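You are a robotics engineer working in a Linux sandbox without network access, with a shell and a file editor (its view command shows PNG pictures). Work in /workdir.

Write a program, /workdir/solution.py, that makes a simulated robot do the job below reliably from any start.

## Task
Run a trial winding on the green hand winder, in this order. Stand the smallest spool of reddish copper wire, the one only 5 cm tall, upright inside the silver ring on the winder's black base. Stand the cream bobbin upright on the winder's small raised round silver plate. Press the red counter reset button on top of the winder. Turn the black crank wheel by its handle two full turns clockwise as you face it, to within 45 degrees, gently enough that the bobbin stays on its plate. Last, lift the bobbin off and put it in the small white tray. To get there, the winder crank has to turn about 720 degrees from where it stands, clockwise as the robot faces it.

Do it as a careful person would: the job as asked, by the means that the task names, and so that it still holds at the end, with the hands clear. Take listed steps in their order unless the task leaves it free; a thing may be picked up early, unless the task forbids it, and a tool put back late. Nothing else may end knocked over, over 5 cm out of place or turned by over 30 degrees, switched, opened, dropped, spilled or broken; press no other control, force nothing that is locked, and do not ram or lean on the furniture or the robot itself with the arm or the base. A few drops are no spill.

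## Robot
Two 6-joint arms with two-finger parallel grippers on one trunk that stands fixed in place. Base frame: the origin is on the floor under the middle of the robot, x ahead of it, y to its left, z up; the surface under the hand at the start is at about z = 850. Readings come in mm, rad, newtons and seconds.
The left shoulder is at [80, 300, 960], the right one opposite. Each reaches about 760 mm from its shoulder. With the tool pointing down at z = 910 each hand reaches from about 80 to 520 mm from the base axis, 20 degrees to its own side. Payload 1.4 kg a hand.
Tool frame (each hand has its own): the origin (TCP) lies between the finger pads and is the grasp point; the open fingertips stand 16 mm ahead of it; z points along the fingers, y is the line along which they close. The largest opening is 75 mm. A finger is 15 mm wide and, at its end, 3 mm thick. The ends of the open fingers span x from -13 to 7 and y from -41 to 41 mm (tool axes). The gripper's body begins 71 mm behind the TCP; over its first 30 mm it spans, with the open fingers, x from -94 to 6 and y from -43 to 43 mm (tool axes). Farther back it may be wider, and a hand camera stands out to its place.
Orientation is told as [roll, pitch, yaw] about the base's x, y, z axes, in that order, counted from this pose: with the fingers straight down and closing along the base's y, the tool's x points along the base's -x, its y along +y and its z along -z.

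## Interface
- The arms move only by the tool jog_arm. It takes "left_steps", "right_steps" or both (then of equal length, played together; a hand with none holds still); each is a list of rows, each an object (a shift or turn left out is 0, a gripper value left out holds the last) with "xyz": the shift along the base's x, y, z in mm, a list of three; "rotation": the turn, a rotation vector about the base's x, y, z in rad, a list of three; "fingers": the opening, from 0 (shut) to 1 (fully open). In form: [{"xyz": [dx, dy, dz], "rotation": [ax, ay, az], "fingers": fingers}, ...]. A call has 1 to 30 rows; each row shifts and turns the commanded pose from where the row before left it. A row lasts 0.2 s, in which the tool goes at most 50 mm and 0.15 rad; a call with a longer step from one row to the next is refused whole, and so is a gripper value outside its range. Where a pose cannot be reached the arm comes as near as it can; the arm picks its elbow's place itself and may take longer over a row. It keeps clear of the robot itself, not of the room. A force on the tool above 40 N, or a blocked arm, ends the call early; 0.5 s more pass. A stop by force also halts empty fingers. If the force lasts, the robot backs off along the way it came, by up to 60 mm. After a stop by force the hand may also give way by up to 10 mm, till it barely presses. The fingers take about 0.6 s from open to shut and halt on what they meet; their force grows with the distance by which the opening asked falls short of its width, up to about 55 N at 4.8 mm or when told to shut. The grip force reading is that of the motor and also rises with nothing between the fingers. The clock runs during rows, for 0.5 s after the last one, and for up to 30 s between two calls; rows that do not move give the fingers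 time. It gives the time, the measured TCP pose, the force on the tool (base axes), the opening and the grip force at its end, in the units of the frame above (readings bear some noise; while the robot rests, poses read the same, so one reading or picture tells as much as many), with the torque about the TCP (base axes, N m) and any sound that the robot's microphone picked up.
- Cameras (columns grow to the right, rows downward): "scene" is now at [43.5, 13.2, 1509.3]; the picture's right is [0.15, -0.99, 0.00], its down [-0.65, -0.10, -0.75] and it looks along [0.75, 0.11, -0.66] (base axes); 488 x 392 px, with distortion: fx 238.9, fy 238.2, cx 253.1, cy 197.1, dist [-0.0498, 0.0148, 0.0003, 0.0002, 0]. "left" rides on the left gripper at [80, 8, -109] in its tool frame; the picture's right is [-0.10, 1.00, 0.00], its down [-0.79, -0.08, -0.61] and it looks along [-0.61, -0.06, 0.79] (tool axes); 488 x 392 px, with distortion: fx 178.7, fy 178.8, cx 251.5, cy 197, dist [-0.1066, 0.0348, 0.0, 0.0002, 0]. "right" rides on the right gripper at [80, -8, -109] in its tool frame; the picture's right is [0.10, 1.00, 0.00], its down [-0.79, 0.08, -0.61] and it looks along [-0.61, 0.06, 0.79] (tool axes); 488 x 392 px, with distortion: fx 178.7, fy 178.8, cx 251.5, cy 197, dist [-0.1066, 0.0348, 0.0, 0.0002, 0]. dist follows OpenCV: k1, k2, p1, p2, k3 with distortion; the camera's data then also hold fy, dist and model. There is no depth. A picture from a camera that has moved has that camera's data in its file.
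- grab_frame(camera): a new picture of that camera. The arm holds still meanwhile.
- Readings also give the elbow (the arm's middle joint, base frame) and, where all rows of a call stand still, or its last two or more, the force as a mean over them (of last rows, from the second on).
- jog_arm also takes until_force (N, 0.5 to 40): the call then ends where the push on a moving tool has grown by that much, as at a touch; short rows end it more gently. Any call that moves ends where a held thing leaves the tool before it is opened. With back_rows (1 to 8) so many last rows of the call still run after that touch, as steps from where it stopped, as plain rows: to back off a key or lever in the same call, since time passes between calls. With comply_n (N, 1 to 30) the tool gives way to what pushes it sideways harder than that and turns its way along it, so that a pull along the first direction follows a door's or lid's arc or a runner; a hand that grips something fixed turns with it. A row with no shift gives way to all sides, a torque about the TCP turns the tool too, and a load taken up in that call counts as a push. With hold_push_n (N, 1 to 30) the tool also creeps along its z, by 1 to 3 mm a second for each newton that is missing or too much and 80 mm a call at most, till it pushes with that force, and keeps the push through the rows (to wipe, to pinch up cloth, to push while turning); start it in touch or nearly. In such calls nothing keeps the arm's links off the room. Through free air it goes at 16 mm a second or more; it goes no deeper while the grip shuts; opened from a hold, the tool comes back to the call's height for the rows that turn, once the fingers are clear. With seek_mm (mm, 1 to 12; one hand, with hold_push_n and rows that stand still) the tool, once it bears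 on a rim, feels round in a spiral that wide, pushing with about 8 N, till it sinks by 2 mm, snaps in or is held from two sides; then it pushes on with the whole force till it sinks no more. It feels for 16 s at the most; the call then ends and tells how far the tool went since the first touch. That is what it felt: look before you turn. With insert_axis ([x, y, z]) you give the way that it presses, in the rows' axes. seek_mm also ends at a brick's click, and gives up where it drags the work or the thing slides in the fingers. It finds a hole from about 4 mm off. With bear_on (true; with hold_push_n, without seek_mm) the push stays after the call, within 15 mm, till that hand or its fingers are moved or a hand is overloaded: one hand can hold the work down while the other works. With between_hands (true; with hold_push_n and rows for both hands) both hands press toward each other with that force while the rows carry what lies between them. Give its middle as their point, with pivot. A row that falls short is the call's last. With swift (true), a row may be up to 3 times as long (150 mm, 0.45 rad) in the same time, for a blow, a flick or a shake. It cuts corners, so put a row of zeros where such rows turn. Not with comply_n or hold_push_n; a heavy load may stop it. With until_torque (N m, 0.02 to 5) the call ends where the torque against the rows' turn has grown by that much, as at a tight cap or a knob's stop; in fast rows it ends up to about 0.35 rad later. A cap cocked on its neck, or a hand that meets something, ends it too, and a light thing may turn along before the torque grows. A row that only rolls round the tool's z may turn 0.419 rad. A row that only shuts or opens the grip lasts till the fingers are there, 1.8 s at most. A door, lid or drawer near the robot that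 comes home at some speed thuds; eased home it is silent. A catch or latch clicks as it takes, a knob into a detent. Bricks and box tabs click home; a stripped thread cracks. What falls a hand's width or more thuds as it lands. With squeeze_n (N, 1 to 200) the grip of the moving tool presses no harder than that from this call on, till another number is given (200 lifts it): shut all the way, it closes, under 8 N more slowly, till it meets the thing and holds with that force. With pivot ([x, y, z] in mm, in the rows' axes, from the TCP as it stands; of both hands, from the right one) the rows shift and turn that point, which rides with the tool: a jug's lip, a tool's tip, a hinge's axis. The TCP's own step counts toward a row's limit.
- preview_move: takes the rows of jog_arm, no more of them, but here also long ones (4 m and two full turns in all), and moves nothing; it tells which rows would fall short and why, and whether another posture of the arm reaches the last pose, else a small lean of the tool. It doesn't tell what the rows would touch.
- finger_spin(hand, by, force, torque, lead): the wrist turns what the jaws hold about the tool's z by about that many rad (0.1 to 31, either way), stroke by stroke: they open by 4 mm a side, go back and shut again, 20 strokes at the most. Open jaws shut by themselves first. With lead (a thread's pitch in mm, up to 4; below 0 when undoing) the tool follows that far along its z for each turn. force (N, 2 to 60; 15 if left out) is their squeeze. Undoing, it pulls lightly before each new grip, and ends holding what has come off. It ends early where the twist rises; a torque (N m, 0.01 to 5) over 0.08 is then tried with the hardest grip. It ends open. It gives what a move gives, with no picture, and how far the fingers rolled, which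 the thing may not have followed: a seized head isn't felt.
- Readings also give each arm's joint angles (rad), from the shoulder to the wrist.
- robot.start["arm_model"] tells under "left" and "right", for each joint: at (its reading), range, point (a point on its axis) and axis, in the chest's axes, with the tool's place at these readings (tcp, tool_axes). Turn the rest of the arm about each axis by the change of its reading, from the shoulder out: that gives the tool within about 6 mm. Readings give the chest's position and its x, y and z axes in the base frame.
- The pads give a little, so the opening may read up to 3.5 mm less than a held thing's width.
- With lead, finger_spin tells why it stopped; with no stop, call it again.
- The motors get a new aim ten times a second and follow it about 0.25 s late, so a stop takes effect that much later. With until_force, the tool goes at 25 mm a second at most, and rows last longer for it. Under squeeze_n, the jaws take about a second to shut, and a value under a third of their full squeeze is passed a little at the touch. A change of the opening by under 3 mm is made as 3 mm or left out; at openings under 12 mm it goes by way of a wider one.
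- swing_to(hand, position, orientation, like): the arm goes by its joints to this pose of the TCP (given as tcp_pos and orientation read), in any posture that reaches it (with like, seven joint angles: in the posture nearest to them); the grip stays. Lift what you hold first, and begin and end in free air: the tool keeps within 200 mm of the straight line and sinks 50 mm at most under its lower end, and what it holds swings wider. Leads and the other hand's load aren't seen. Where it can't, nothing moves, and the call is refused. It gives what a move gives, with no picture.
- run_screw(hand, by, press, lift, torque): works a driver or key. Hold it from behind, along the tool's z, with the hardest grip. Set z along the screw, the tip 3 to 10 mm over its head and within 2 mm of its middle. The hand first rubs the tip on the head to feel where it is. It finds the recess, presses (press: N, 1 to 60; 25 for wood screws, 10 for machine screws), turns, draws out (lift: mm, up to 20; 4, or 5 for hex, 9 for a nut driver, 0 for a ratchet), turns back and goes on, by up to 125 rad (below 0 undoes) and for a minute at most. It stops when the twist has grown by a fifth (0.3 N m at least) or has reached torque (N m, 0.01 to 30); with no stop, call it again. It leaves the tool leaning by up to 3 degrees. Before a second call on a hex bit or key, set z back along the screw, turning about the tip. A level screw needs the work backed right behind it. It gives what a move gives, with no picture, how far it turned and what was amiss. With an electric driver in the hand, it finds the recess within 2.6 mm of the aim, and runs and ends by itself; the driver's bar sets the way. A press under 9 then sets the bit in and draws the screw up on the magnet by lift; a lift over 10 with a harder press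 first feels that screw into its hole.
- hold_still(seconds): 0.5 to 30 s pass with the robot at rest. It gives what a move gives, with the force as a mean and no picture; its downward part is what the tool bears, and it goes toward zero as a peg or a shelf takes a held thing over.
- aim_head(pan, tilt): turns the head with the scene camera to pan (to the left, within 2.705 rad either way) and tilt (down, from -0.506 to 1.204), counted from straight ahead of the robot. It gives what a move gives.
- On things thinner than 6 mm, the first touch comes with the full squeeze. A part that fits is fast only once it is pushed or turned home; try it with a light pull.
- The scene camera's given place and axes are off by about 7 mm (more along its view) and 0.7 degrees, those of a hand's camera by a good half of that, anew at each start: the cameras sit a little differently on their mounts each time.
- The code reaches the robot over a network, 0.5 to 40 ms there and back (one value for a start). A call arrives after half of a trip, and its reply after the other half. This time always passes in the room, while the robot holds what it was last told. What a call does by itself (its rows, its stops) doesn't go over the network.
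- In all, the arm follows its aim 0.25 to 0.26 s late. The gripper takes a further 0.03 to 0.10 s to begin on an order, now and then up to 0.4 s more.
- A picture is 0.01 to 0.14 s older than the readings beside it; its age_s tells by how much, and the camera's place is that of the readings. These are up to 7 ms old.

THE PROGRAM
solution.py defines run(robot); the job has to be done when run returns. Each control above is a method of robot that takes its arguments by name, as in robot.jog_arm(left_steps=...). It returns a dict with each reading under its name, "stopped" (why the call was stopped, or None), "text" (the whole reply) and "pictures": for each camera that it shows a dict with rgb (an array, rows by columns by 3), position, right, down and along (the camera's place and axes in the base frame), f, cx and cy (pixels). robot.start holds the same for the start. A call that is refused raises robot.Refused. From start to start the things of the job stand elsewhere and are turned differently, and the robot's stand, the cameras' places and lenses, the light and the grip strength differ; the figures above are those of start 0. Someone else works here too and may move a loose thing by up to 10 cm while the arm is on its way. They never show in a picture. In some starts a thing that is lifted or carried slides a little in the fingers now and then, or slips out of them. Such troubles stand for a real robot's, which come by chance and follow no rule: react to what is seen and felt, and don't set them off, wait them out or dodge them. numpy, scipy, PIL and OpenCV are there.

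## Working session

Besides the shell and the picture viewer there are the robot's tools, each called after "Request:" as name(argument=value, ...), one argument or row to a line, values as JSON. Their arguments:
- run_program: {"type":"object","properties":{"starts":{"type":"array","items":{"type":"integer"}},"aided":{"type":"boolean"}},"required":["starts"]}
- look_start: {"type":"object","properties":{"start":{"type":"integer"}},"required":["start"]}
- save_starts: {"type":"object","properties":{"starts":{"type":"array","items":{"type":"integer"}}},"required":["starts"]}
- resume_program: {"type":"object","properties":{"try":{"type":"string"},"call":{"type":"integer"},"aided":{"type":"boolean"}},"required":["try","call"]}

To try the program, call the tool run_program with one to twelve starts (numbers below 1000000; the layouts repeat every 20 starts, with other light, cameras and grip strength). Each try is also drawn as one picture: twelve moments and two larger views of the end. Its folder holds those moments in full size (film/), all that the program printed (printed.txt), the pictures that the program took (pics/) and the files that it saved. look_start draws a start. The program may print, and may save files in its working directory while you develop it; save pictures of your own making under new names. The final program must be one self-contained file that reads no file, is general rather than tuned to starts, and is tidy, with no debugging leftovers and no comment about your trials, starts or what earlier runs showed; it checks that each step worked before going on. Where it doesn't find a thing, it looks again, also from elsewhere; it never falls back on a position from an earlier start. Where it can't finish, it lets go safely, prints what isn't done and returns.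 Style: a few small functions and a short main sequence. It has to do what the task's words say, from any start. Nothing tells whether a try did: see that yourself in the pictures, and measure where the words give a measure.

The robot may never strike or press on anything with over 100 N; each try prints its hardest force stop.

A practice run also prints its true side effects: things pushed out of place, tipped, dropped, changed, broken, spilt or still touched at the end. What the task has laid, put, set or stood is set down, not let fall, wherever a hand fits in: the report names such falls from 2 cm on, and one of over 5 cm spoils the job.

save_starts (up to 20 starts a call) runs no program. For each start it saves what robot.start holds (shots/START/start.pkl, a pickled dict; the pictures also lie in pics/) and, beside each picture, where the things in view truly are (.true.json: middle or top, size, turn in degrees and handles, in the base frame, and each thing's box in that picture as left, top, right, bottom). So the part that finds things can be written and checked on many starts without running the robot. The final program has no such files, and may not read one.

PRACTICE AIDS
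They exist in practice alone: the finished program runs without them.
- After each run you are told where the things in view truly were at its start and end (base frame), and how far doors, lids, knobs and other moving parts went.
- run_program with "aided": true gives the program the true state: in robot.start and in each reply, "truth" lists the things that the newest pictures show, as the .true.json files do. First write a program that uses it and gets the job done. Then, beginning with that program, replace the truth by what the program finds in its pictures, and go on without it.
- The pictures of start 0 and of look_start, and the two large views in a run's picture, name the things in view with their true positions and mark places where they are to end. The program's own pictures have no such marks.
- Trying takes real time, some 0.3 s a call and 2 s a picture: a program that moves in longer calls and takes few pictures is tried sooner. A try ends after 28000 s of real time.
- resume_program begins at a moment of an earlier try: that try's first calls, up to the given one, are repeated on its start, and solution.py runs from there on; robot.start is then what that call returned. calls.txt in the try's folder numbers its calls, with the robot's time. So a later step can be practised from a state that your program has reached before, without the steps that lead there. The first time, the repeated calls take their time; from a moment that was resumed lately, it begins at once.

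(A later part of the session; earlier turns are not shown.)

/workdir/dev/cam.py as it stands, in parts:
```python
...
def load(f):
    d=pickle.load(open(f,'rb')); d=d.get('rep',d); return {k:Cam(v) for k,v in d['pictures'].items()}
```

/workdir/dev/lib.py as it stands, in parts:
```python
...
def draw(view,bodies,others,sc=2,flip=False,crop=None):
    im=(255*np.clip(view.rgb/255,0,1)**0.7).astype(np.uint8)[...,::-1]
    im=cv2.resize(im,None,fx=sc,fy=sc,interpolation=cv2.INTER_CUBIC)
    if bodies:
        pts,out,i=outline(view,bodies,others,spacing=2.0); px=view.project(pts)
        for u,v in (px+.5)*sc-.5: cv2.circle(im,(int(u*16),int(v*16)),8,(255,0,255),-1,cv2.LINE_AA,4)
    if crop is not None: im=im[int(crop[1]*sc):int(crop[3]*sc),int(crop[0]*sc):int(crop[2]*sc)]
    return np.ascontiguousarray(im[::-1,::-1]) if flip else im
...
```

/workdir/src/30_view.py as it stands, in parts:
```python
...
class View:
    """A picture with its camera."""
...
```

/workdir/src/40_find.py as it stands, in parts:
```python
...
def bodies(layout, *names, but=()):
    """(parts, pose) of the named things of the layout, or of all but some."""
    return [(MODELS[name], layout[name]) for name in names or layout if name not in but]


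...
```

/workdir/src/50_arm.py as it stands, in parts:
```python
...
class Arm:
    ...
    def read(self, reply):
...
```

```bash
cd /workdir; cat src/50_arm.py src/60_plan.py
```

```text
# ---------------------------------------------------------------- arms

FULL_GAP, EMPTY_GAP = 75.0, 25.0
FINGERTIPS = np.array([(7.5, -38.5, 15.5), (7.5, 38.5, 15.5)])
PINCH = np.array([-3.5, 0, 3])                          # the middle of the pads' ends
FINGERS_DOWN = pose(turn=180 * Y)
TURNING = [0, 1, 3, 4, 5, 6]
JOINT_PLAY = np.array([3, 11, 8, 7, 3, 2]) / 1000       # rad by which a moving joint trails its aim
JOINT_GIVE = np.array([0, 9, 18, 72, 72, 72]) / 1e6     # rad by which a joint yields to 1 N mm
JOINT_PACE = np.array([6, 5, 6, 10, 10, 14]) / 100      # rad a row; faster joints trail more
JOINT_DOUBT = np.radians([0.5, 0.5, 0.7, 2.0, 2.0, 2.0])  # likely error of a joint's reading


class Trouble(Exception):
    """A step did not go as it should."""


def aimed(place, yaw, tilt):
    """A tool pose with level jaws whose fingers lean by tilt from straight down toward yaw."""
    return pose(place, yaw * Z) @ pose(turn=-tilt * Y) @ FINGERS_DOWN


def between(start, end, step):
    """Poses from start (left out) to end, at most step mm and a matching turn apart."""
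    shift, turn = (end - start)[:3, 3], turn_of(end @ inverse(start))
    count = int(max(np.linalg.norm(shift) / step, np.linalg.norm(turn) / (0.2 * step))) + 1
    return [pose(start[:3, 3] + share * shift, share * turn) @ pose(turn=turn_of(start))
            for share in np.arange(1, count + 1) / count]


def difference(frame, origin):
    """Shift (mm) and rotation vector (rad) from origin to frame."""
    return np.r_[(frame - origin)[:3, 3], np.radians(turn_of(frame @ inverse(origin)))]


def stepped(frame, step):
    """The pose after a shift (mm) and a turn (rad) about its own origin."""
    result = pose(turn=np.degrees(step[3:])) @ frame
    result[:3, 3] = frame[:3, 3] + step[:3]
    return result


class Arm:
    """One arm. Its poses are true ones: the readings, corrected by what its camera has seen."""

    def __init__(self, robot, side):
        self.robot, self.side = robot, side
        self.outward = 1 if side == "left" else -1
        model, chest = robot.start["arm_model"][side], pose(robot.start["chest position"])
        chest[:3, :3] = np.array(robot.start["chest axes"]).T
        self.zero, self.limits = np.array(model["at"])[TURNING], np.array(model["range"])[TURNING]
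        self.points = apply(chest, model["point"])[TURNING]
        self.axes = unit(np.array(model["axis"])[TURNING] @ chest[:3, :3].T)
        self.home = pose(apply(chest, model["tcp"]))
        self.home[:3, :3] = Rotation.from_matrix(chest[:3, :3] @ np.array(model["tool_axes"]).T).as_matrix()
        self.bias, self.offset, self.trend = np.zeros(6), np.zeros(3), np.zeros(6)
        self.mount, self.load, self.calibrated, self.clicked = None, None, False, False
        self.read(robot.start)
        self.command = self.reading

    def chain(self, joints):
        """The tool's pose, and a point and the direction of each joint's axis."""
        frame, points, axes = np.eye(4), [], []
        for point, axis, turn in zip(self.points, self.axes, joints - self.zero):
            points.append(apply(frame, point))
            axes.append(frame[:3, :3] @ axis)
            swing = np.eye(4)
            swing[:3, :3] = cv2.Rodrigues(axis * turn)[0]
            swing[:3, 3] = point - swing[:3, :3] @ point
            frame = frame @ swing
        return frame @ self.home, np.array(points), np.array(axes)

    def invert(self, target, joints):
        """Joint angles near the given ones for a pose of the chain, or None."""
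        stretched = 0
        for _ in range(25):
            frame, points, axes = self.chain(joints)
            error = difference(target, frame) * [1, 1, 1, 200, 200, 200]
            if np.abs(error).max() < 0.02:
                return joints
            slope = np.c_[np.cross(axes, frame[:3, 3] - points), 200 * axes]
            change = np.linalg.solve(slope @ slope.T + 4 * np.eye(6), slope @ error)
            joints = joints + change / max(1.0, np.abs(change).max() / 0.4)
            stretched += joints[2] < 0.3
            joints[2] = max(joints[2], 0.3)
            if stretched > 3:
                break
        return None

    def solve(self, target):
        """The joint readings at which the tool is truly at target, and the angle (rad) that they have to spare."""
        yaw = self.outward * np.radians(self.bearing(target[:3, 3]))
        joints = self.invert(pose(-self.offset) @ target, np.array([-yaw, 0.6, 1.4, 0, np.pi / 2, 0]))
        if joints is None:
            return None, -np.inf
        joints = joints - self.bias
        room = np.minimum(joints - self.limits[:, 0], self.limits[:, 1] - joints)
        return joints, min(3 * (room.min() - 0.02), joints[2] - 0.45, 2.7 - joints[2])

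    def bearing(self, place):
        """Yaw in degrees from the shoulder to a place."""
        return heading(place - self.points[0])

    def read(self, reply):
        read = {key[len(self.side) + 1:]: value for key, value in reply.items() if key.startswith(self.side)}
        self.reading = pose(read["tcp_pos"], np.degrees(Rotation.from_euler("xyz", read["orientation"]).as_rotvec()))
        self.reading = self.reading @ FINGERS_DOWN
        self.gap, self.force = read["finger_gap"], np.array(read["force"])
        self.clicked |= "click" in str(reply.get("heard"))
        joints = np.array(read["joint angles"])[TURNING]
        exact = self.invert(self.reading, joints)
        self.joints = joints if exact is None else exact
        return reply

    @property
    def tool(self):
        return pose(self.offset) @ self.chain(self.joints + self.bias)[0]

    @property
    def lead(self):
        """How far the commanded pose lies beyond the one reached: the soft arm pushes in proportion."""
        return difference(self.command, self.reading)

    @property
    def weight(self):
        return WEIGHTS[self.load[0]] if self.load else 0.0

    def bearing_up(self, joints):
        """The joint angles to command so that the load's weight pulls the arm down to the given ones."""
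        tool, points, axes = self.chain(joints)
        return joints + JOINT_GIVE * (np.cross(tool[:3, 3] - points, self.weight * Z) * axes).sum(1)

    @property
    def sag(self):
        """The lead that it takes to carry the load."""
        return difference(self.chain(self.bearing_up(self.joints))[0], self.reading)

    def jog(self, steps, **options):
        """Send steps (shift and turn), a row each; gives why the call stopped early, or None."""
        for first in range(0, len(steps), 30):
            rows = [{"xyz": step[:3].tolist(), "rotation": step[3:].tolist()} for step in steps[first:first + 30]]
            reply = self.read(self.robot.jog_arm(**{self.side + "_steps": rows}, **options))
            if reply["stopped"]:
                self.command, self.trend = self.reading, np.zeros(6)
                return reply["stopped"]
            for step in steps[first:first + 30]:
                self.command = stepped(self.command, step)
        return None

    def relax(self, lead):
        """Stop pushing: take the command back till it leads the hand by no more than it did in free air."""
        path = [self.command] + between(self.command, stepped(self.reading, lead), 15)
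        self.jog([difference(b, a) for a, b in zip(path, path[1:])])

    def follow(self, path, **options):
        """Go through the poses, a row each. A joint that turns back is first given its play."""
        mark, before, steps = self.joints, self.joints, []
        last = self.chain(self.bearing_up(self.joints) + self.trend * JOINT_PLAY)[0]
        for target in path:
            joints, spare = self.solve(target)
            if spare < -0.1:
                raise Trouble(f"the {self.side} hand can't reach {target[:3, 3].round()}")
            moved = np.abs(joints - mark) > JOINT_PLAY / 3
            self.trend, mark = np.where(moved, np.sign(joints - mark), self.trend), np.where(moved, joints, mark)
            aim = self.chain(self.bearing_up(joints) + self.trend * JOINT_PLAY)[0]
            step = difference(aim, last)
            count = 1 + int(max(np.linalg.norm(step[:3]) / 48, np.linalg.norm(step[3:]) / 0.14,
                                *np.abs(joints - before) / JOINT_PACE))
            steps += [step / count] * count
            last, before = aim, joints
        return self.jog(steps, **options)

    def move(self, *targets, step=20):
        """Go straight from pose to pose. A stop is trouble, unless a load's sag was taken for a block at the end."""
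        ends = (self.tool,) + targets
        stopped = self.follow([frame for a, b in zip(ends, targets) for frame in between(a, b, step)])
        short = np.linalg.norm((targets[-1] - self.tool)[:3, 3])
        if stopped and not ("blocked" in stopped and short < 2 * self.sag[2]):
            raise Trouble(stopped)

    def settle(self, target, across, up, step=6):
        """Move to target, and take out what the joints' friction leaves till the hand is within so many mm."""
        for _ in range(5):
            if (np.abs(difference(target, self.tool)) < [across, across, up] + [0.025 + across / 100] * 3).all():
                return
            self.move(target, step=step)

    def grip(self, gap, **options):
        self.read(self.robot.jog_arm(**{self.side + "_steps": [{"fingers": min(gap / FULL_GAP, 1.0)}]}, **options))

    def links(self):
        """The arm as it hides things from the head camera."""
        _, points, _ = self.chain(self.joints)
        spine = [points[1], points[2], points[3], apply(self.tool, (-44, 0, -75))]
        return [([rod("hidden", a, b, 55, 8) for a, b in zip(spine, spine[1:])], np.eye(4)),
                ([rod("hidden", (0, 0, -118), (100, 0, -112), 22, 8)], self.tool)] + self.in_view()

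    def in_view(self):
        """The hand and its load, as they hide things from its own camera."""
        held = [(MODELS[self.load[0]], self.tool @ self.load[1])] if self.load else []
        return [(hand_model(self.gap), self.tool)] + held

    def picture(self):
        self.read(self.robot.hold_still(seconds=0.5))
        view = View(self.robot.grab_frame(camera=self.side)["pictures"][self.side])
        if self.mount is None:
            self.mount = inverse(self.reading) @ view.pose
        view.pose = self.tool @ self.mount
        return view

    def look(self, layout, search=14, doubt=0.6):
        """Take a picture and correct the tool's pose by where the winder shows in it."""
        view = self.picture()
        view.learn(bodies(layout) + self.in_view())
        _, points, axes = self.chain(self.joints + self.bias)
        joints = np.c_[np.cross(points + self.offset, axes), axes]
        free = doubt * np.vstack([JOINT_DOUBT[:, None] * joints, np.diag([8, 8, 4, 0, 0, 0])[:3]])
        motion, view.score, length = fit(view, bodies(layout, "winder"),
                                         bodies(layout, but=["winder"]) + self.in_view(), free, search)
        if view.score < 0.25 or length < 150:
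            view.score = 0.0
            return view
        true = inverse(motion) @ self.tool
        for _ in range(2):
            error = difference(true, self.tool)
            amounts = np.linalg.pinv(free.T) @ np.r_[error[:3] - np.cross(error[3:], true[:3, 3]), error[3:]]
            self.bias += doubt * JOINT_DOUBT * amounts[:6]
            self.offset += doubt * np.array([8, 8, 4]) * amounts[6:]
        view.pose = self.tool @ self.mount
        return view

    def check_mount(self):
        """Set the camera's place on the hand by the open fingertips; tells whether they showed against the wall."""
        view = self.picture()
        view.pose = self.mount
        rays = view.rays([fingertip(view, guess) for guess in view.project(FINGERTIPS)])
        across = np.eye(3) - rays[:, :, None] * rays[:, None, :]
        eye = np.linalg.solve(across.sum(0), np.einsum("nij,nj->i", across, FINGERTIPS))
        miss = np.einsum("nij,nj->ni", across, FINGERTIPS - eye)
        if np.linalg.norm(eye - view.eye) > 25 or np.linalg.norm(miss) > 2:
            return False
        self.mount = pose(eye - view.eye) @ self.mount
        return True


def fingertip(view, guess):
    """The pixel of the dark finger's point near guess; the fingers point up in a hand's picture."""
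    column, row = np.round(guess).astype(int) - [14, 16]
    patch = cv2.resize(view.image[row:row + 33, column:column + 29, 0], None, fx=4, fy=4)
    dark = patch < (np.percentile(patch, 3) + np.median(patch[:24])) / 2
    labels = cv2.connectedComponents(dark.astype(np.uint8))[1]
    rows, columns = np.nonzero(labels == np.bincount(labels[-1][dark[-1]], minlength=1).argmax())
    return (np.array([columns[rows < rows.min() + 6].mean(), rows.min()]) + 0.5) / 4 - 0.5 + [column, row]


# ---------------------------------------------------------------- planning

def hand_balls(arm, gap, load):
    """Balls (x, y, z, radius) that fill the hand, its camera and its load, in the tool frame."""
    finger = [(5, 2, 13, 3), (-10, 2, 10, 3), (3, 4, -8, 5), (-18, 4, -8, 5), (2, 7, -28, 8), (-30, 7, -30, 8),
              (2, 13, -52, 12), (3, 15, -68, 13), (-50, 12, -54, 12), (-84, 13, -65, 13)]
    balls = [(x, side * (y + gap / 2), z, r) for x, y, z, r in finger for side in (-1, 1)]
    balls += [(x, y, -86, 16) for x in (-80, -40, -2) for y in (-30, 0, 30)]
    balls += [(-44, 0, -130, 32), (-44, 0, -170, 34), (-85, 0, -160, 36), (-44, 0, -240, 42)]
    balls += [(x, 0, -118, 9) for x in (0, 20, 40, 60)] + [(83, 8 * arm.outward, -112, 18)]
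    if load:
        name, grasp = load
        rim = [(24 * np.cos(a), 24 * np.sin(a), z) for a in np.arange(12) * np.pi / 6 for z in (3, HEIGHTS[name] - 3)]
        balls += [(*point, 4) for point in apply(grasp, rim)]
    return np.array(balls, float)


def clearances(arm, tools, obstacles, gap, load=None):
    """For each tool pose, the least room between the hand and the obstacles."""
    balls = hand_balls(arm, gap, load)
    centres = np.array([apply(tool, balls[:, :3]) for tool in tools])
    room = centres[..., 2] - BENCH
    for parts, frame in obstacles:
        local = apply(inverse(frame), centres)
        for part in parts:
            room = np.minimum(room, part.distance(local))
    return (room - balls[:, 3]).min(1)


def backed(arm, tool, up, back):
    """The pose raised, and drawn toward the shoulder."""
    return pose(up * Z - back * unit((tool[:3, 3] - arm.points[0]) * [1, 1, 0])) @ tool


def way_out(tool):
    """The poses by which the open fingers leave a thing: first up, then up and back."""
    return [pose(35 * Z) @ tool, pose(55 * Z - 50 * tool[:3, 2] * [1, 1, 0]) @ tool]


def travel(arm, layout, goal, margin=22):
    """Go to goal by the lowest way that keeps clear of everything."""
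    start, obstacles = arm.tool, bodies(layout)
    ends = clearances(arm, [start, goal], obstacles, arm.gap, arm.load)
    lowest = min(start[2, 3], goal[2, 3])
    ways = sorted(itertools.product(range(0, 301, 20), (0, 40, 90), (0, 40, 90)), key=lambda w: 2 * w[0] + w[1] + w[2])
    for wanted in (margin, margin / 2, margin / 4):
        for rise, first, second in ways:
            corners = [backed(arm, end, max(0, lowest + rise - end[2, 3]), back)
                       for end, back in ((start, first), (goal, second))] + [goal]
            path = [frame for a, b in zip([start] + corners, corners) for frame in between(a, b, 20)]
            places = np.array([frame[:3, 3] for frame in path])
            least = np.min([room - 2 + 0.3 * np.linalg.norm(places - end[:3, 3], axis=1)
                            for room, end in zip(ends, (start, goal))], axis=0)
            if ((clearances(arm, path, obstacles, arm.gap, arm.load) > np.minimum(least, wanted)).all()
                    and all(arm.solve(frame)[1] > 0 for frame in corners + path[::2])):
                arm.move(*corners)
                return
    raise Trouble(f"the {arm.side} hand finds no free way to {goal[:3, 3].round()}")


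def feasible(arm, tools, obstacles, margin, gap=FULL_GAP, spare=0.3):
    """Whether the empty hand is clear of the obstacles, and within easy reach, at all these poses."""
    return (clearances(arm, tools, obstacles, gap).min() > margin
            and all(arm.solve(tool)[1] > spare for tool in tools))


def strain(arm, tool, obstacles, bound):
    """The cost of coming down to a pose, which grows as room and reach get scarce; infinite beyond bound."""
    tools = [tool] + way_out(tool)
    room = clearances(arm, tools, obstacles, FULL_GAP).min()
    cost = 3 * max(0, 9 - room)
    if room < 3 or cost >= bound:
        return np.inf
    spare = min(arm.solve(tool)[1] for tool in tools)
    cost += 60 * max(0, 0.3 - spare)
    return cost if spare > 0.05 and cost < bound else np.inf


def turns(arm, place, widest):
    """Yaws from which a hand might come at a place, the most natural first."""
    return [arm.bearing(place) + turn for turn in sorted(range(-widest, widest + 1, 8), key=abs)]


def grasp_poses(arm, name, frame, tilt):
    """Tool poses that pinch the rim of the flange that is, or is to become, the upper one."""
    centre, axis, top = middle(name, frame), frame[:3, 2], (HEIGHTS[name] / 2 - 2.5) * Z
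    if lean(frame) < 45:
        ways = [(np.degrees(np.cross(Z, axis)), yaw, tilt) for yaw in turns(arm, centre, 72)]
    else:
        ways = [(90 * unit(np.cross(Z, end)), heading(way * end) + roll, way * tilt)
                for roll, way, end in itertools.product((0, -14, 14), (1, -1), (axis, -axis))]
    return [pose(centre, turn) @ aimed(top, yaw, tilt) @ pose(-PINCH) for turn, yaw, tilt in ways]


def standing(name, tool, frame):
    """The thing's pose in the tool frame, with its axis toward the flange in the fingers."""
    grasp = inverse(tool) @ frame
    flipped = grasp @ pose(HEIGHTS[name] * Z, 180 * X)
    return max(grasp, flipped, key=lambda way: np.linalg.norm(way[:3, 3]))


def set_down_pose(grasp, spot, yaw, tilt):
    """The tool pose at which the load's rim touches down so that it settles with its middle on spot."""
    tool = aimed((0, 0, 0), yaw, tilt)
    load = tool @ grasp
    down = unit(load[:3, 2] * load[2, 2] - Z)
    return pose(spot - load[:3, 3] - FLANGE_RADIUS * (down - unit(down * [1, 1, 0]))) @ tool


def plan_set_down(arm, layout, name, grasp, spot, bound):
    """The easiest set-down, which leaves the load nearly upright: its cost, and (lean, yaw, tilt) or None."""
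    level, best = 90 - np.degrees(np.arctan2(-grasp[2, 2], -grasp[0, 2])), None
    for extra in sorted(range(-33, 34, 3), key=abs):
        for rank, yaw in enumerate(turns(arm, spot, 56 if level > 10 else 104)):
            cost = abs(extra) + rank / 3
            if cost < bound:
                tool = set_down_pose(grasp, spot, yaw, level + extra)
                cost += strain(arm, tool, bodies(layout, but=[name]), bound - cost)
            if cost < bound:
                bound, best = cost, (abs(extra), yaw, level + extra)
    return bound, best


def plan_grasp(arm, layout, name, spot, bound):
    """The easiest grasp from which a thing can be set down on spot: its cost, and the tool pose or None."""
    best = None
    for tilt in sorted(range(22, 119, 3), key=lambda tilt: abs(tilt - 61)):
        cheapest, grasp = bound, None
        for rank, tool in enumerate(grasp_poses(arm, name, layout[name], tilt)):
            cost = rank / 3 + strain(arm, tool, bodies(layout, but=[name]), cheapest - rank / 3)
            if cost < cheapest:
                cheapest, grasp = cost, tool
        if grasp is not None:
            cost, plan = plan_set_down(arm, layout, name, standing(name, grasp, layout[name]), spot, bound - cheapest)
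            if plan:
                bound, best = cheapest + cost, grasp
    return bound, best
```

```bash
cd /workdir; cat src/80_winder.py src/90_main.py; cat dev/dbg.py dev/hv.py dev/v1.py dev/lib.py dev/build.sh
```

```text
# ---------------------------------------------------------------- button and crank

def plan_press(cell):
    """The arm and the pose, as steep as it can reach, at which its shut fingertips touch the button."""
    top = apply(cell.layout["winder"], BUTTON)
    for tilt, arm in itertools.product(range(45, 86, 5), cell.arms[::-1]):
        for yaw in turns(arm, top, 16):
            tool = aimed(top, yaw, tilt) @ pose(-FINGERTIPS.mean(0))
            if feasible(arm, [tool, pose(30 * Z) @ tool], bodies(cell.layout, but=["button"]), 6, gap=0, spare=0.5):
                return arm, tool
    raise Trouble("no hand reaches the button")


def press_button(cell):
    """Push on the button with the shut fingertips, harder step by step, till it has clicked and is home."""
    arm, tool = plan_press(cell)
    cell.ready(arm)
    arm.grip(0, squeeze_n=20)
    travel(arm, cell.layout, pose(30 * Z) @ tool)
    for height in (12, 10):
        arm.look(cell.layout)
        arm.settle(pose(height * Z) @ tool, 1.5, 6)
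    free, arm.clicked, beyond = arm.lead, False, 0
    for _ in range(17):
        beyond += arm.clicked
        stopped = arm.follow(between(arm.tool, pose(-16 * Z) @ tool, 4))
        arm.look(cell.layout)
        slid = np.linalg.norm((arm.tool - tool)[:3, 3] - 4 * tool[:3, 2]) > 10
        if stopped or slid or beyond == 3:
            break
    arm.relax(free)
    if arm.clicked:
        cell.done.add("press")
    arm.move(pose(30 * Z) @ tool, step=8)
    arm.grip(FULL_GAP)
    if "press" not in cell.done:
        raise Trouble("the button didn't click")


STROKE = 60     # degrees that the crank turns in one hold, the hand rolling along with its fixed handle
GRIP_DEPTH = -83


def handle_point(layout, angle):
    """Where the handle is held when the crank stands angle degrees clockwise from three o'clock."""
    return apply(layout["winder"], HUB + apply(pose(turn=angle * X), (GRIP_DEPTH, -CRANK_RADIUS, 0)))


def crank_pose(layout, angle, roll, tilt):
    turn = pose(turn=turn_of(layout["winder"]))
    return pose(handle_point(layout, angle)) @ turn @ pose(turn=roll * X) @ aimed(-3 * Z, 0, tilt)


def set_crank(layout, angle):
    layout["handle"] = layout["winder"] @ pose(HUB) @ pose(turn=angle * X) @ pose(-HUB)


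def nearest_angle(angle, near):
    return near + (angle - near + 180) % 360 - 180


def plan_crank(cell):
    """The arm, its tilt and its roll in mid stroke, with which it can follow the whole circle."""
    obstacles = bodies(cell.layout, but=["handle"])
    for margin, arm, tilt, roll in itertools.product((12, 5), cell.arms[::-1], (48, 44, 40, 52, 36), (0, -10, -20)):
        tools = [crank_pose(cell.layout, angle, arm.outward * roll + way * STROKE / 2, tilt)
                 for angle in range(0, 360, 30) for way in (-1, 0, 1)]
        if feasible(arm, tools, obstacles, margin, gap=30):
            return arm, tilt, arm.outward * roll
    raise Trouble("no hand can follow the crank's handle round")


def read_crank(cell):
    """Measure the crank's angle, near the one counted, from beside the wheel."""
    arm, layout, doubt = cell.arms[0], cell.layout, 180 if cell.crank_end is None else 96
    hub, axis = apply(layout["winder"], HUB), layout["winder"][:3, 0]
    free = np.vstack([0.15 * np.r_[np.cross(hub, axis), axis], freedoms(hub, 1.5, 0)[:3]])
    cell.ready(arm)
    for spot in (((-60, -200, 160), 70, 62), ((-60, -260, 200), 65, 55), ((-90, -190, 190), 45, 55)):
        travel(arm, layout, layout["winder"] @ aimed(*spot), margin=30)
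        view, found = arm.look(layout), []
        for angle in cell.crank + np.arange(-doubt, doubt, 12):
            set_crank(layout, angle)
            motion, score, length = fit(view, bodies(layout, "handle"), bodies(layout, but=["handle"]) + arm.in_view(),
                                        free, reaches=(6, 4, 2, 1.5))
            found.append((score * min(1.0, length / 70), angle + turn_of(motion) @ axis))
        score, angle = max(found)
        rival = max(other for other, turn in found if abs(nearest_angle(turn, angle) - angle) > 40)
        set_crank(layout, cell.crank)
        if score > max(SEEN, rival + 0.08):
            cell.crank = angle
            set_crank(layout, angle)
            return angle
    raise Trouble("can't see the crank's handle")


def stroke(cell, arm, goal, roll, tilt):
    """Take the handle, turn it to goal with the hand rolling along from roll, and let it go."""
    layout, free = cell.layout, arm.lead
    arm.grip(0, squeeze_n=35)
    if abs(arm.gap - 2 * HANDLE_RADIUS) > 4:
        raise Trouble("the fingers missed the crank's handle")
    tool = arm.tool
    first = min(cell.crank + np.arange(-30, 31), key=lambda guess: (
        ((handle_point(layout, guess) - tool[:3, 3]) @ tool[:3, 1] / 2) ** 2 + ((guess - cell.crank) / 6) ** 2))
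    held, cell.crank = apply(inverse(tool), handle_point(layout, first)), first
    for _ in range(4):
        angles = np.linspace(cell.crank, goal, int(abs(goal - cell.crank) / 4) + 2)[1:]
        stopped = arm.follow([crank_pose(layout, angle, roll + np.clip(angle - first, -STROKE, STROKE), tilt)
                              for angle in angles])
        _, y, z = apply(inverse(layout["winder"]) @ arm.tool, held) - HUB
        cell.crank = nearest_angle(np.degrees(np.arctan2(-z, -y)), cell.crank)
        if stopped or abs(goal - cell.crank) < 10:
            break
    set_crank(layout, cell.crank)
    slipped = arm.gap < 2 * HANDLE_RADIUS - 4
    arm.relax(free)
    arm.grip(42)
    if stopped or slipped or abs(goal - cell.crank) > 30:
        raise Trouble(stopped or "the crank didn't follow the hand")


def wind(cell, end):
    """Turn the crank to the angle end, stroke by stroke."""
    layout = cell.layout
    arm, tilt, roll = plan_crank(cell)
    cell.ready(arm)
    arm.grip(50)
    tool = crank_pose(layout, cell.crank, 0, tilt)
    travel(arm, layout, backed(arm, tool, 50, 20))
    arm.look(layout)
    arm.settle(pose(20 * Z) @ tool, 3, 6)
    arm.look(layout)
    arm.move(tool, step=8)
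    while abs(end - cell.crank) > 12:
        turn = (end - cell.crank) / np.ceil(abs(end - cell.crank) / (STROKE + 5))
        arm.settle(crank_pose(layout, cell.crank, roll - turn / 2, tilt), 3, 4, step=15)
        stroke(cell, arm, cell.crank + turn, roll - turn / 2, tilt)
    arm.move(crank_pose(layout, cell.crank, 0, tilt), step=15)
    arm.move(backed(arm, arm.tool, 50, 20), step=10)
    arm.grip(FULL_GAP)


def check_bobbin(cell):
    """See from beside the wheel that the bobbin is still where it was stood."""
    stood = cell.layout["bobbin"]
    if np.linalg.norm(cell.see(cell.arms[0], "bobbin")) > 16:
        raise Trouble("the bobbin has left its plate")
    cell.layout["bobbin"] = stood


def turn_crank(cell):
    """Two full turns from where the crank first stood; a later call goes on where this one was cut short."""
    angle = read_crank(cell)
    check_bobbin(cell)
    if cell.crank_end is None:
        cell.crank_end = angle + 720
    if abs(cell.crank_end - angle) > 20:
        wind(cell, cell.crank_end)
        if abs(cell.crank_end - read_crank(cell)) > 20:
            raise Trouble(f"the crank is {cell.crank_end - cell.crank:.0f} degrees short of two turns")
        check_bobbin(cell)


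# ---------------------------------------------------------------- the job

ATTEMPTS = 12
STEPS = {"spool": "stand the spool in the ring", "plate": "stand the bobbin on the plate",
         "press": "press the reset button", "crank": "turn the crank twice", "tray": "put the bobbin in the tray"}


def free_hands(cell):
    """After a trouble: note a lost load, stop pushing, open a hand that holds none and draw it out of the work."""
    reply = cell.robot.hold_still(seconds=2)
    for arm in cell.arms:
        arm.read(reply)
        if arm.load and arm.gap < EMPTY_GAP:
            name, grasp = arm.load
            arm.load, cell.layout[name] = None, resting(cell.layout, name, middle(name, arm.tool @ grasp), 0, False)
            cell.unsure.add(name)
        if arm.lead[2] < -15 and not is_parked(arm):
            arm.relax(np.zeros(6))
        if not arm.load and arm.gap < FULL_GAP - 3:
            arm.grip(FULL_GAP)
        if arm.calibrated and clearances(arm, [arm.tool], bodies(cell.layout), arm.gap, arm.load)[0] < 25:
            arm.move(arm.tool, *(tool for tool in way_out(arm.tool) if arm.solve(tool)[1] > 0), step=8)


def check_spool(cell):
    """Look at the spool once more, from in front of the ring."""
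    arm, spot = cell.arms[0], apply(cell.layout["winder"], RING + [-80, 0, 120])
    cell.ready(arm)
    travel(arm, cell.layout, aimed(spot, arm.bearing(spot), 55))
    cell.see(arm, "spool")


def work(cell):
    """Do, in their order, the steps that are still open."""
    cell.survey()
    deliver(cell, "spool", "ring")
    cell.done.add("spool")
    if "crank" not in cell.done:
        deliver(cell, "bobbin", "plate")
        cell.done.add("plate")
        if "press" not in cell.done:
            press_button(cell)
        turn_crank(cell)
        cell.done.add("crank")
    deliver(cell, "bobbin", "tray")
    cell.done.add("tray")
    check_spool(cell)
    deliver(cell, "spool", "ring")


def let_go(cell):
    """Put down what a hand still holds, and take the hands clear."""
    for arm in cell.arms:
        if arm.load:
            set_down(cell, arm, "bench")
        cell.park(arm)


def persist(cell, action, attempts):
    """Run an action till it ends without trouble; tells whether it did."""
    for attempt in range(attempts):
        try:
            if attempt:
                free_hands(cell)
            action(cell)
            return True
        except (Trouble, cell.robot.Refused) as trouble:
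            print("Trouble:", trouble)
    return False


def run(robot):
    cell = Cell(robot)
    finished = persist(cell, work, ATTEMPTS)
    persist(cell, let_go, 3)
    if not finished:
        print("Not done:", "; ".join(text for step, text in STEPS.items() if step not in cell.done) or "the last check")
import pickle, os, time
np.set_printoptions(precision=1,suppress=True,linewidth=200)
DBG={'n':0,'truth':{},'t':0,'moves':0}
NAMES={'spool':'copper wire spool','bobbin':'coil bobbin','tray':'counting tray','crank':'winder crank','spindle':'winding spindle','button':'counter reset button'}
def _truth(rep):
    if 'time_s' in rep: DBG['t']=rep['time_s']
    for t in rep.get('truth') or []:
        if t['name']=='copper wire spool' and t['size'][2]>70: continue
        DBG['truth'][t['name']]=dict(t,n=DBG['n'])
def tr(name):
    t=DBG['truth'].get(NAMES[name])
    return t and {k:t[k] for k in('centre','tilt','now','n') if k in t}
class Spy:
    def __init__(s,r): s.r=r; s.start=r.start; s.Refused=r.Refused; _truth(r.start)
    def __getattr__(s,k):
        f=getattr(s.r,k)
        def g(**kw):
            rep=f(**kw); DBG['n']+=1; _truth(rep); DBG['rep']=rep
            if k=='grab_frame': DBG['pic']=rep['pictures'][kw['camera']]
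            if rep.get('stopped'): say('STOP',rep['stopped'][:170])
            for line in rep.get('text','').split('\n'):
                if any(w in line.lower() for w in('sound','heard','click','thud')): say('SOUND',line[:200],repr(rep.get('heard')))
            return rep
        return g
def yt(T):
    y=T[:3,1]; yaw=np.degrees(np.arctan2(-y[0],y[1])); d=np.array([np.cos(np.radians(yaw)),np.sin(np.radians(yaw)),0])
    return np.array([yaw,np.degrees(np.arctan2(T[:3,2]@d,-T[2,2])),np.degrees(np.arcsin(y[2]))])
_LOG=open('log.txt','a')
def say(*a): print('[%d %.0fs]'%(DBG['n'],DBG['t']),*a,file=_LOG,flush=True)
def rel(name,frame):
    "estimate minus truth, in the winder's frame"
    t=tr(name); c=DBG['truth'].get('winder crank')
    if not t or not c: return ''
    return 'err %s tilt %s (n%d)'%(apply(inverse(DBG['cell'].layout['winder']),middle(name,frame))-(np.array(t['centre'])-[*c['pivot'][:2],850]),t.get('tilt'),t['n'])
def report():
    L=DBG['cell'].layout
    for n in HEIGHTS:
        if n in L: say('   *',n,middle(n,L[n]),'lean %.0f'%lean(L[n]),rel(n,L[n]))
_look=Arm.look
def look(self,layout,*a,**k):
    before=self.tool; v=_look(self,layout,*a,**k); e=difference(self.tool,before)
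    say('look',self.side,'%.2f'%v.score,'tool',self.tool[:3,3],yt(self.tool),'corr',e[:3],np.degrees(e[3:]))
    pickle.dump(dict(pic=DBG['pic'],pose=v.pose,before=before,tool=self.tool,mount=self.mount,layout=dict(layout),gap=self.gap,load=self.load,side=self.side,truth=dict(DBG['truth'])),open('look%03d.pkl'%DBG['n'],'wb'))
    return v
Arm.look=look
_mount=Arm.check_mount
def check_mount(self):
    m=self.mount; r=_mount(self); say('mount',self.side,r,(inverse(self.reading)@View(DBG['pic']).pose-self.mount)[:3,3]*-1); return r
Arm.check_mount=check_mount
_move=Arm.move
def move(self,*t,**k):
    _move(self,*t,**k)
    if DBG.get('moves',1): say('  move',self.side,t[-1][:3,3],'err',(self.tool-t[-1])[:3,3],'F',self.force,'el %.2f'%self.joints[2])
Arm.move=move
_refit=refit
def refit(view,layout,name,*a):
    r=_refit(view,layout,name,*a)
    if a[2]!=(15,15,1): DBG['fit']=r
    return r
_find=find
def find(view,layout,name,within):
    r=_find(view,layout,name,within); say('   find',name,'%.2f'%r[1],r[0] is not None and 'lean %.0f'%lean(r[0])); return r
def _wrap(cls,name,after):
    old=getattr(cls,name)
    def new(self,*a,**k):
        r=None
        try:
            r=old(self,*a,**k); return r
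        finally: after(self,r,*a)
    setattr(cls,name,new)
_wrap(Cell,'see',lambda c,r,arm,n:say('   see',n,'%.2f %d'%DBG['fit'][1:],'shift',r,'lean %.1f'%lean(DBG['fit'][0]),rel(n,DBG['fit'][0])))
_wrap(Cell,'see_load',lambda c,r,arm:say('   load',arm.load[0],'%.2f %d'%DBG['fit'][1:],'gap',arm.gap,'top in tool',apply(arm.load[1],(HEIGHTS[arm.load[0]]-2.5)*Z),'lean %.1f'%lean(arm.tool@arm.load[1]),rel(arm.load[0],arm.tool@arm.load[1])))
_wrap(Cell,'locate',lambda c,r,v,n,*w:say('   locate',n,r,*((middle(n,c.layout[n]),'lean %.0f'%lean(c.layout[n]),rel(n,c.layout[n])) if r else ())))
_wrap(Cell,'inspect',lambda c,r,n:say('   inspect',n,n in c.unsure,middle(n,c.layout[n]),'lean %.0f'%lean(c.layout[n]),'head %.0f'%heading(c.layout[n][:,2]),rel(n,c.layout[n])))
def _head(c,v,gaze):
    say('head',gaze,v is not None)
    pickle.dump(dict(pic=DBG['pic'],pose=v and v.pose,layout=dict(c.layout),arms=[(a.joints,a.bias,a.offset,a.gap,a.load) for a in c.arms],truth=dict(DBG['truth'])),open('head%03d.pkl'%DBG['n'],'wb'))
_wrap(Cell,'head_view',_head)
_stroke=stroke
def stroke(cell,arm,goal,*a):
    angle=cell.crank; _stroke(cell,arm,goal,*a); say('   stroke %.0f -> %.0f: %.0f'%(angle,goal,cell.crank),arm.force)
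def true_layout():
    T=DBG['truth']; f=lambda t:pose((*t['centre'][:2],850),(0,0,t['yaw'])); W=pose((*T['winder crank']['pivot'][:2],850))
    return dict(winder=W,handle=W,bench=W,button=W,bobbin=f(T['coil bobbin']),spool=f(T['copper wire spool']),tray=f(T['counting tray']))

def _step(name):
    old=globals()[name]
    def new(cell,*a):
        say('==',name,*[x.side if isinstance(x,Arm) else x for x in a]); r=old(cell,*a)
        if name=='read_crank': say('   crank %.1f'%r,tr('crank'))
        return r
    globals()[name]=new
for _n in('deliver','pick','set_down','press_button','read_crank','wind','check_spool','free_hands','let_go'): _step(_n)
_print=print
def say(*a): _print('[%d %.0fs]'%(DBG['n'],DBG['t']),*a,file=_LOG,flush=True)
def print(*a): say('!!',*a); _print(*a)
_init=Cell.__init__
def _cinit(self,robot): DBG['cell']=self; _init(self,robot)
Cell.__init__=_cinit
_run=run
def run(robot): _run(Spy(robot))
"hv.py run:n:name ...  crops of head pictures round the true thing, with the true standing outline"
exec(open('/workdir/dev/lib.py').read())
NAMES={'spool':'copper wire spool','bobbin':'coil bobbin','tray':'counting tray'}
ims=[]
for a in sys.argv[1:]:
    run,n,name=a.split(':'); d=pickle.load(open(f'/workdir/runs/{run}/head{int(n):03d}.pkl','rb'))
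    v=View(d['pic']); v.pose=d['pose']; L=d['layout']; T=d['truth']
    P=apply(L['winder'],np.array(T[NAMES[name]]['centre'])-[*T['winder crank']['pivot'][:2],850])
    u,w=v.project(P[None])[0].round()
    ims.append(draw(v,None,None,8,False,(u-24,w-22,u+24,w+22)))
cv2.imwrite('/workdir/dev/a.png',np.hstack(ims))
exec(open('/workdir/dev/lib.py').read())
ims=[]
for n in sys.argv[2:]:
    d=pickle.load(open(f'/workdir/runs/{sys.argv[1]}/look{int(n):03d}.pkl','rb'))
    v=View(d['pic']); v.pose=d['pose']
    L=d['layout']; held=[(MODELS[d['load'][0]],d['tool']@d['load'][1])] if d['load'] else []
    ims.append(draw(v,bodies(L,but=['bench'])+held,bodies(L,'bench')+[(hand_model(d['gap']),d['tool'])],1.5,True))
while len(ims)%2: ims.append(0*ims[0])
cv2.imwrite('/workdir/dev/a.png',np.vstack([np.hstack(ims[i:i+2]) for i in range(0,len(ims),2)]))
import pickle,os,glob,json,time,sys
for f in sorted(glob.glob('/workdir/src/[1-8]*.py')): exec(compile(open(f).read(),f,'exec'))
np.set_printoptions(precision=1,suppress=True,linewidth=200)
def truth(s):
    T={t['name']:t for t in json.load(open(f'/workdir/shots/{s}/pics/000_scene.true.json'))['things']}
    f=lambda t:pose((*t['centre'][:2],850),(0,0,t['yaw'])); W=pose((*T['winder crank']['pivot'][:2],850))
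    return dict(winder=W,handle=W,bench=W,button=W,bobbin=f(T['coil bobbin']),spool=f(T['copper wire spool']),tray=f(T['counting tray']))
def draw(view,bodies,others,sc=2,flip=False,crop=None):
    im=(255*np.clip(view.rgb/255,0,1)**0.7).astype(np.uint8)[...,::-1]
    im=cv2.resize(im,None,fx=sc,fy=sc,interpolation=cv2.INTER_CUBIC)
    if bodies:
        pts,out,i=outline(view,bodies,others,spacing=2.0); px=view.project(pts)
        for u,v in (px+.5)*sc-.5: cv2.circle(im,(int(u*16),int(v*16)),8,(255,0,255),-1,cv2.LINE_AA,4)
    if crop is not None: im=im[int(crop[1]*sc):int(crop[3]*sc),int(crop[0]*sc):int(crop[2]*sc)]
    return np.ascontiguousarray(im[::-1,::-1]) if flip else im
def yaw_of(F): return np.degrees(np.arctan2(F[1,0],F[0,0]))
class R: pass
def restore(run,n):
    "Cell at the look or head dump n of a run"
    d=f'/workdir/runs/{run}/'; s=int(run.split('start')[1])%20
    r=R(); r.start=pickle.load(open(f'/workdir/shots/{s}/start.pkl','rb')); c=Cell(r)
    hs=sorted(glob.glob(d+'head*.pkl')); h=min(hs,key=lambda f:abs(int(f[-7:-4])-n)); h=pickle.load(open(h,'rb'))
    for a,(j,b,o,g,l) in zip(c.arms,h['arms']): a.joints,a.bias,a.offset,a.gap,a.load=j,b,o,g,l; a.calibrated=True; a.reading=a.chain(j)[0]
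    c.layout=h['layout']
    if os.path.exists(d+'look%03d.pkl'%n):
        k=pickle.load(open(d+'look%03d.pkl'%n,'rb')); a=c.arms[k['side']=='left']; c.layout=k['layout']; a.load,a.gap,a.mount=k['load'],k['gap'],k['mount']; a.joints=a.solve(k["tool"])[0]; a.reading=a.chain(a.joints)[0]
    return c
#!/bin/bash
cd /workdir; cat src/[1-9]*.py "$@" > solution.py; python3 -m py_compile solution.py && wc -l solution.py
```

```bash
cd /workdir; head -12 runs/024_start36/log.txt; ls runs/024_start36/ | head -30; cat > dev/hd.py <<'E'
"hd.py run n... head pictures with the layout's outline"
exec(open('/workdir/dev/lib.py').read())
ims=[]
for n in sys.argv[2:]:
    d=pickle.load(open(f'/workdir/runs/{sys.argv[1]}/head{int(n):03d}.pkl','rb'))
    v=View(d['pic']); v.pose=d['pose'] if d['pose'] is not None else v.pose
    ims.append(draw(v,bodies(d['layout'],but=['bench']),bodies(d['layout'],'bench'),1.7))
while len(ims)%2: ims.append(0*ims[0])
cv2.imwrite('/workdir/dev/a.png',np.vstack([np.hstack(ims[i:i+2]) for i in range(0,len(ims),2)]))
E
python3 dev/hd.py 024_start36 5 8 21 54
```

```text
[5 12s] head (-0.1, 0.85) True
[5 12s]    find tray 0.46 lean 0
[5 12s]    locate tray False
[5 12s]    find spool 0.65 lean 0
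[5 12s]    locate spool True [527.3  33.6 875. ] lean 0 err [-0.4 -2.2  0. ] tilt 0 (n5)
[5 12s]    find bobbin 0.64 lean 0
[5 12s]    locate bobbin True [519.1 119.3 872. ] lean 0 err [-0.2 -1.6 -0. ] tilt 0 (n5)
[8 17s] head (0.3, 0.7) True
[8 17s]    find tray 0.54 lean 0
[8 17s]    locate tray True [448.7 518.3 867.5] lean 0 err [ 64.4 393.9   0.5] tilt 0 (n8)
[8 17s] == deliver spool ring
[8 17s] == pick spool ring
calls.txt
film
film.png
head005.pkl
head008.pkl
head021.pkl
head054.pkl
head232.pkl
head256.pkl
head268.pkl
head280.pkl
head291.pkl
head302.pkl
head313.pkl
head325.pkl
head336.pkl
head347.pkl
head358.pkl
head369.pkl
log.txt
look015.pkl
look017.pkl
look023.pkl
look026.pkl
look029.pkl
look034.pkl
look038.pkl
look041.pkl
look043.pkl
look050.pkl
```

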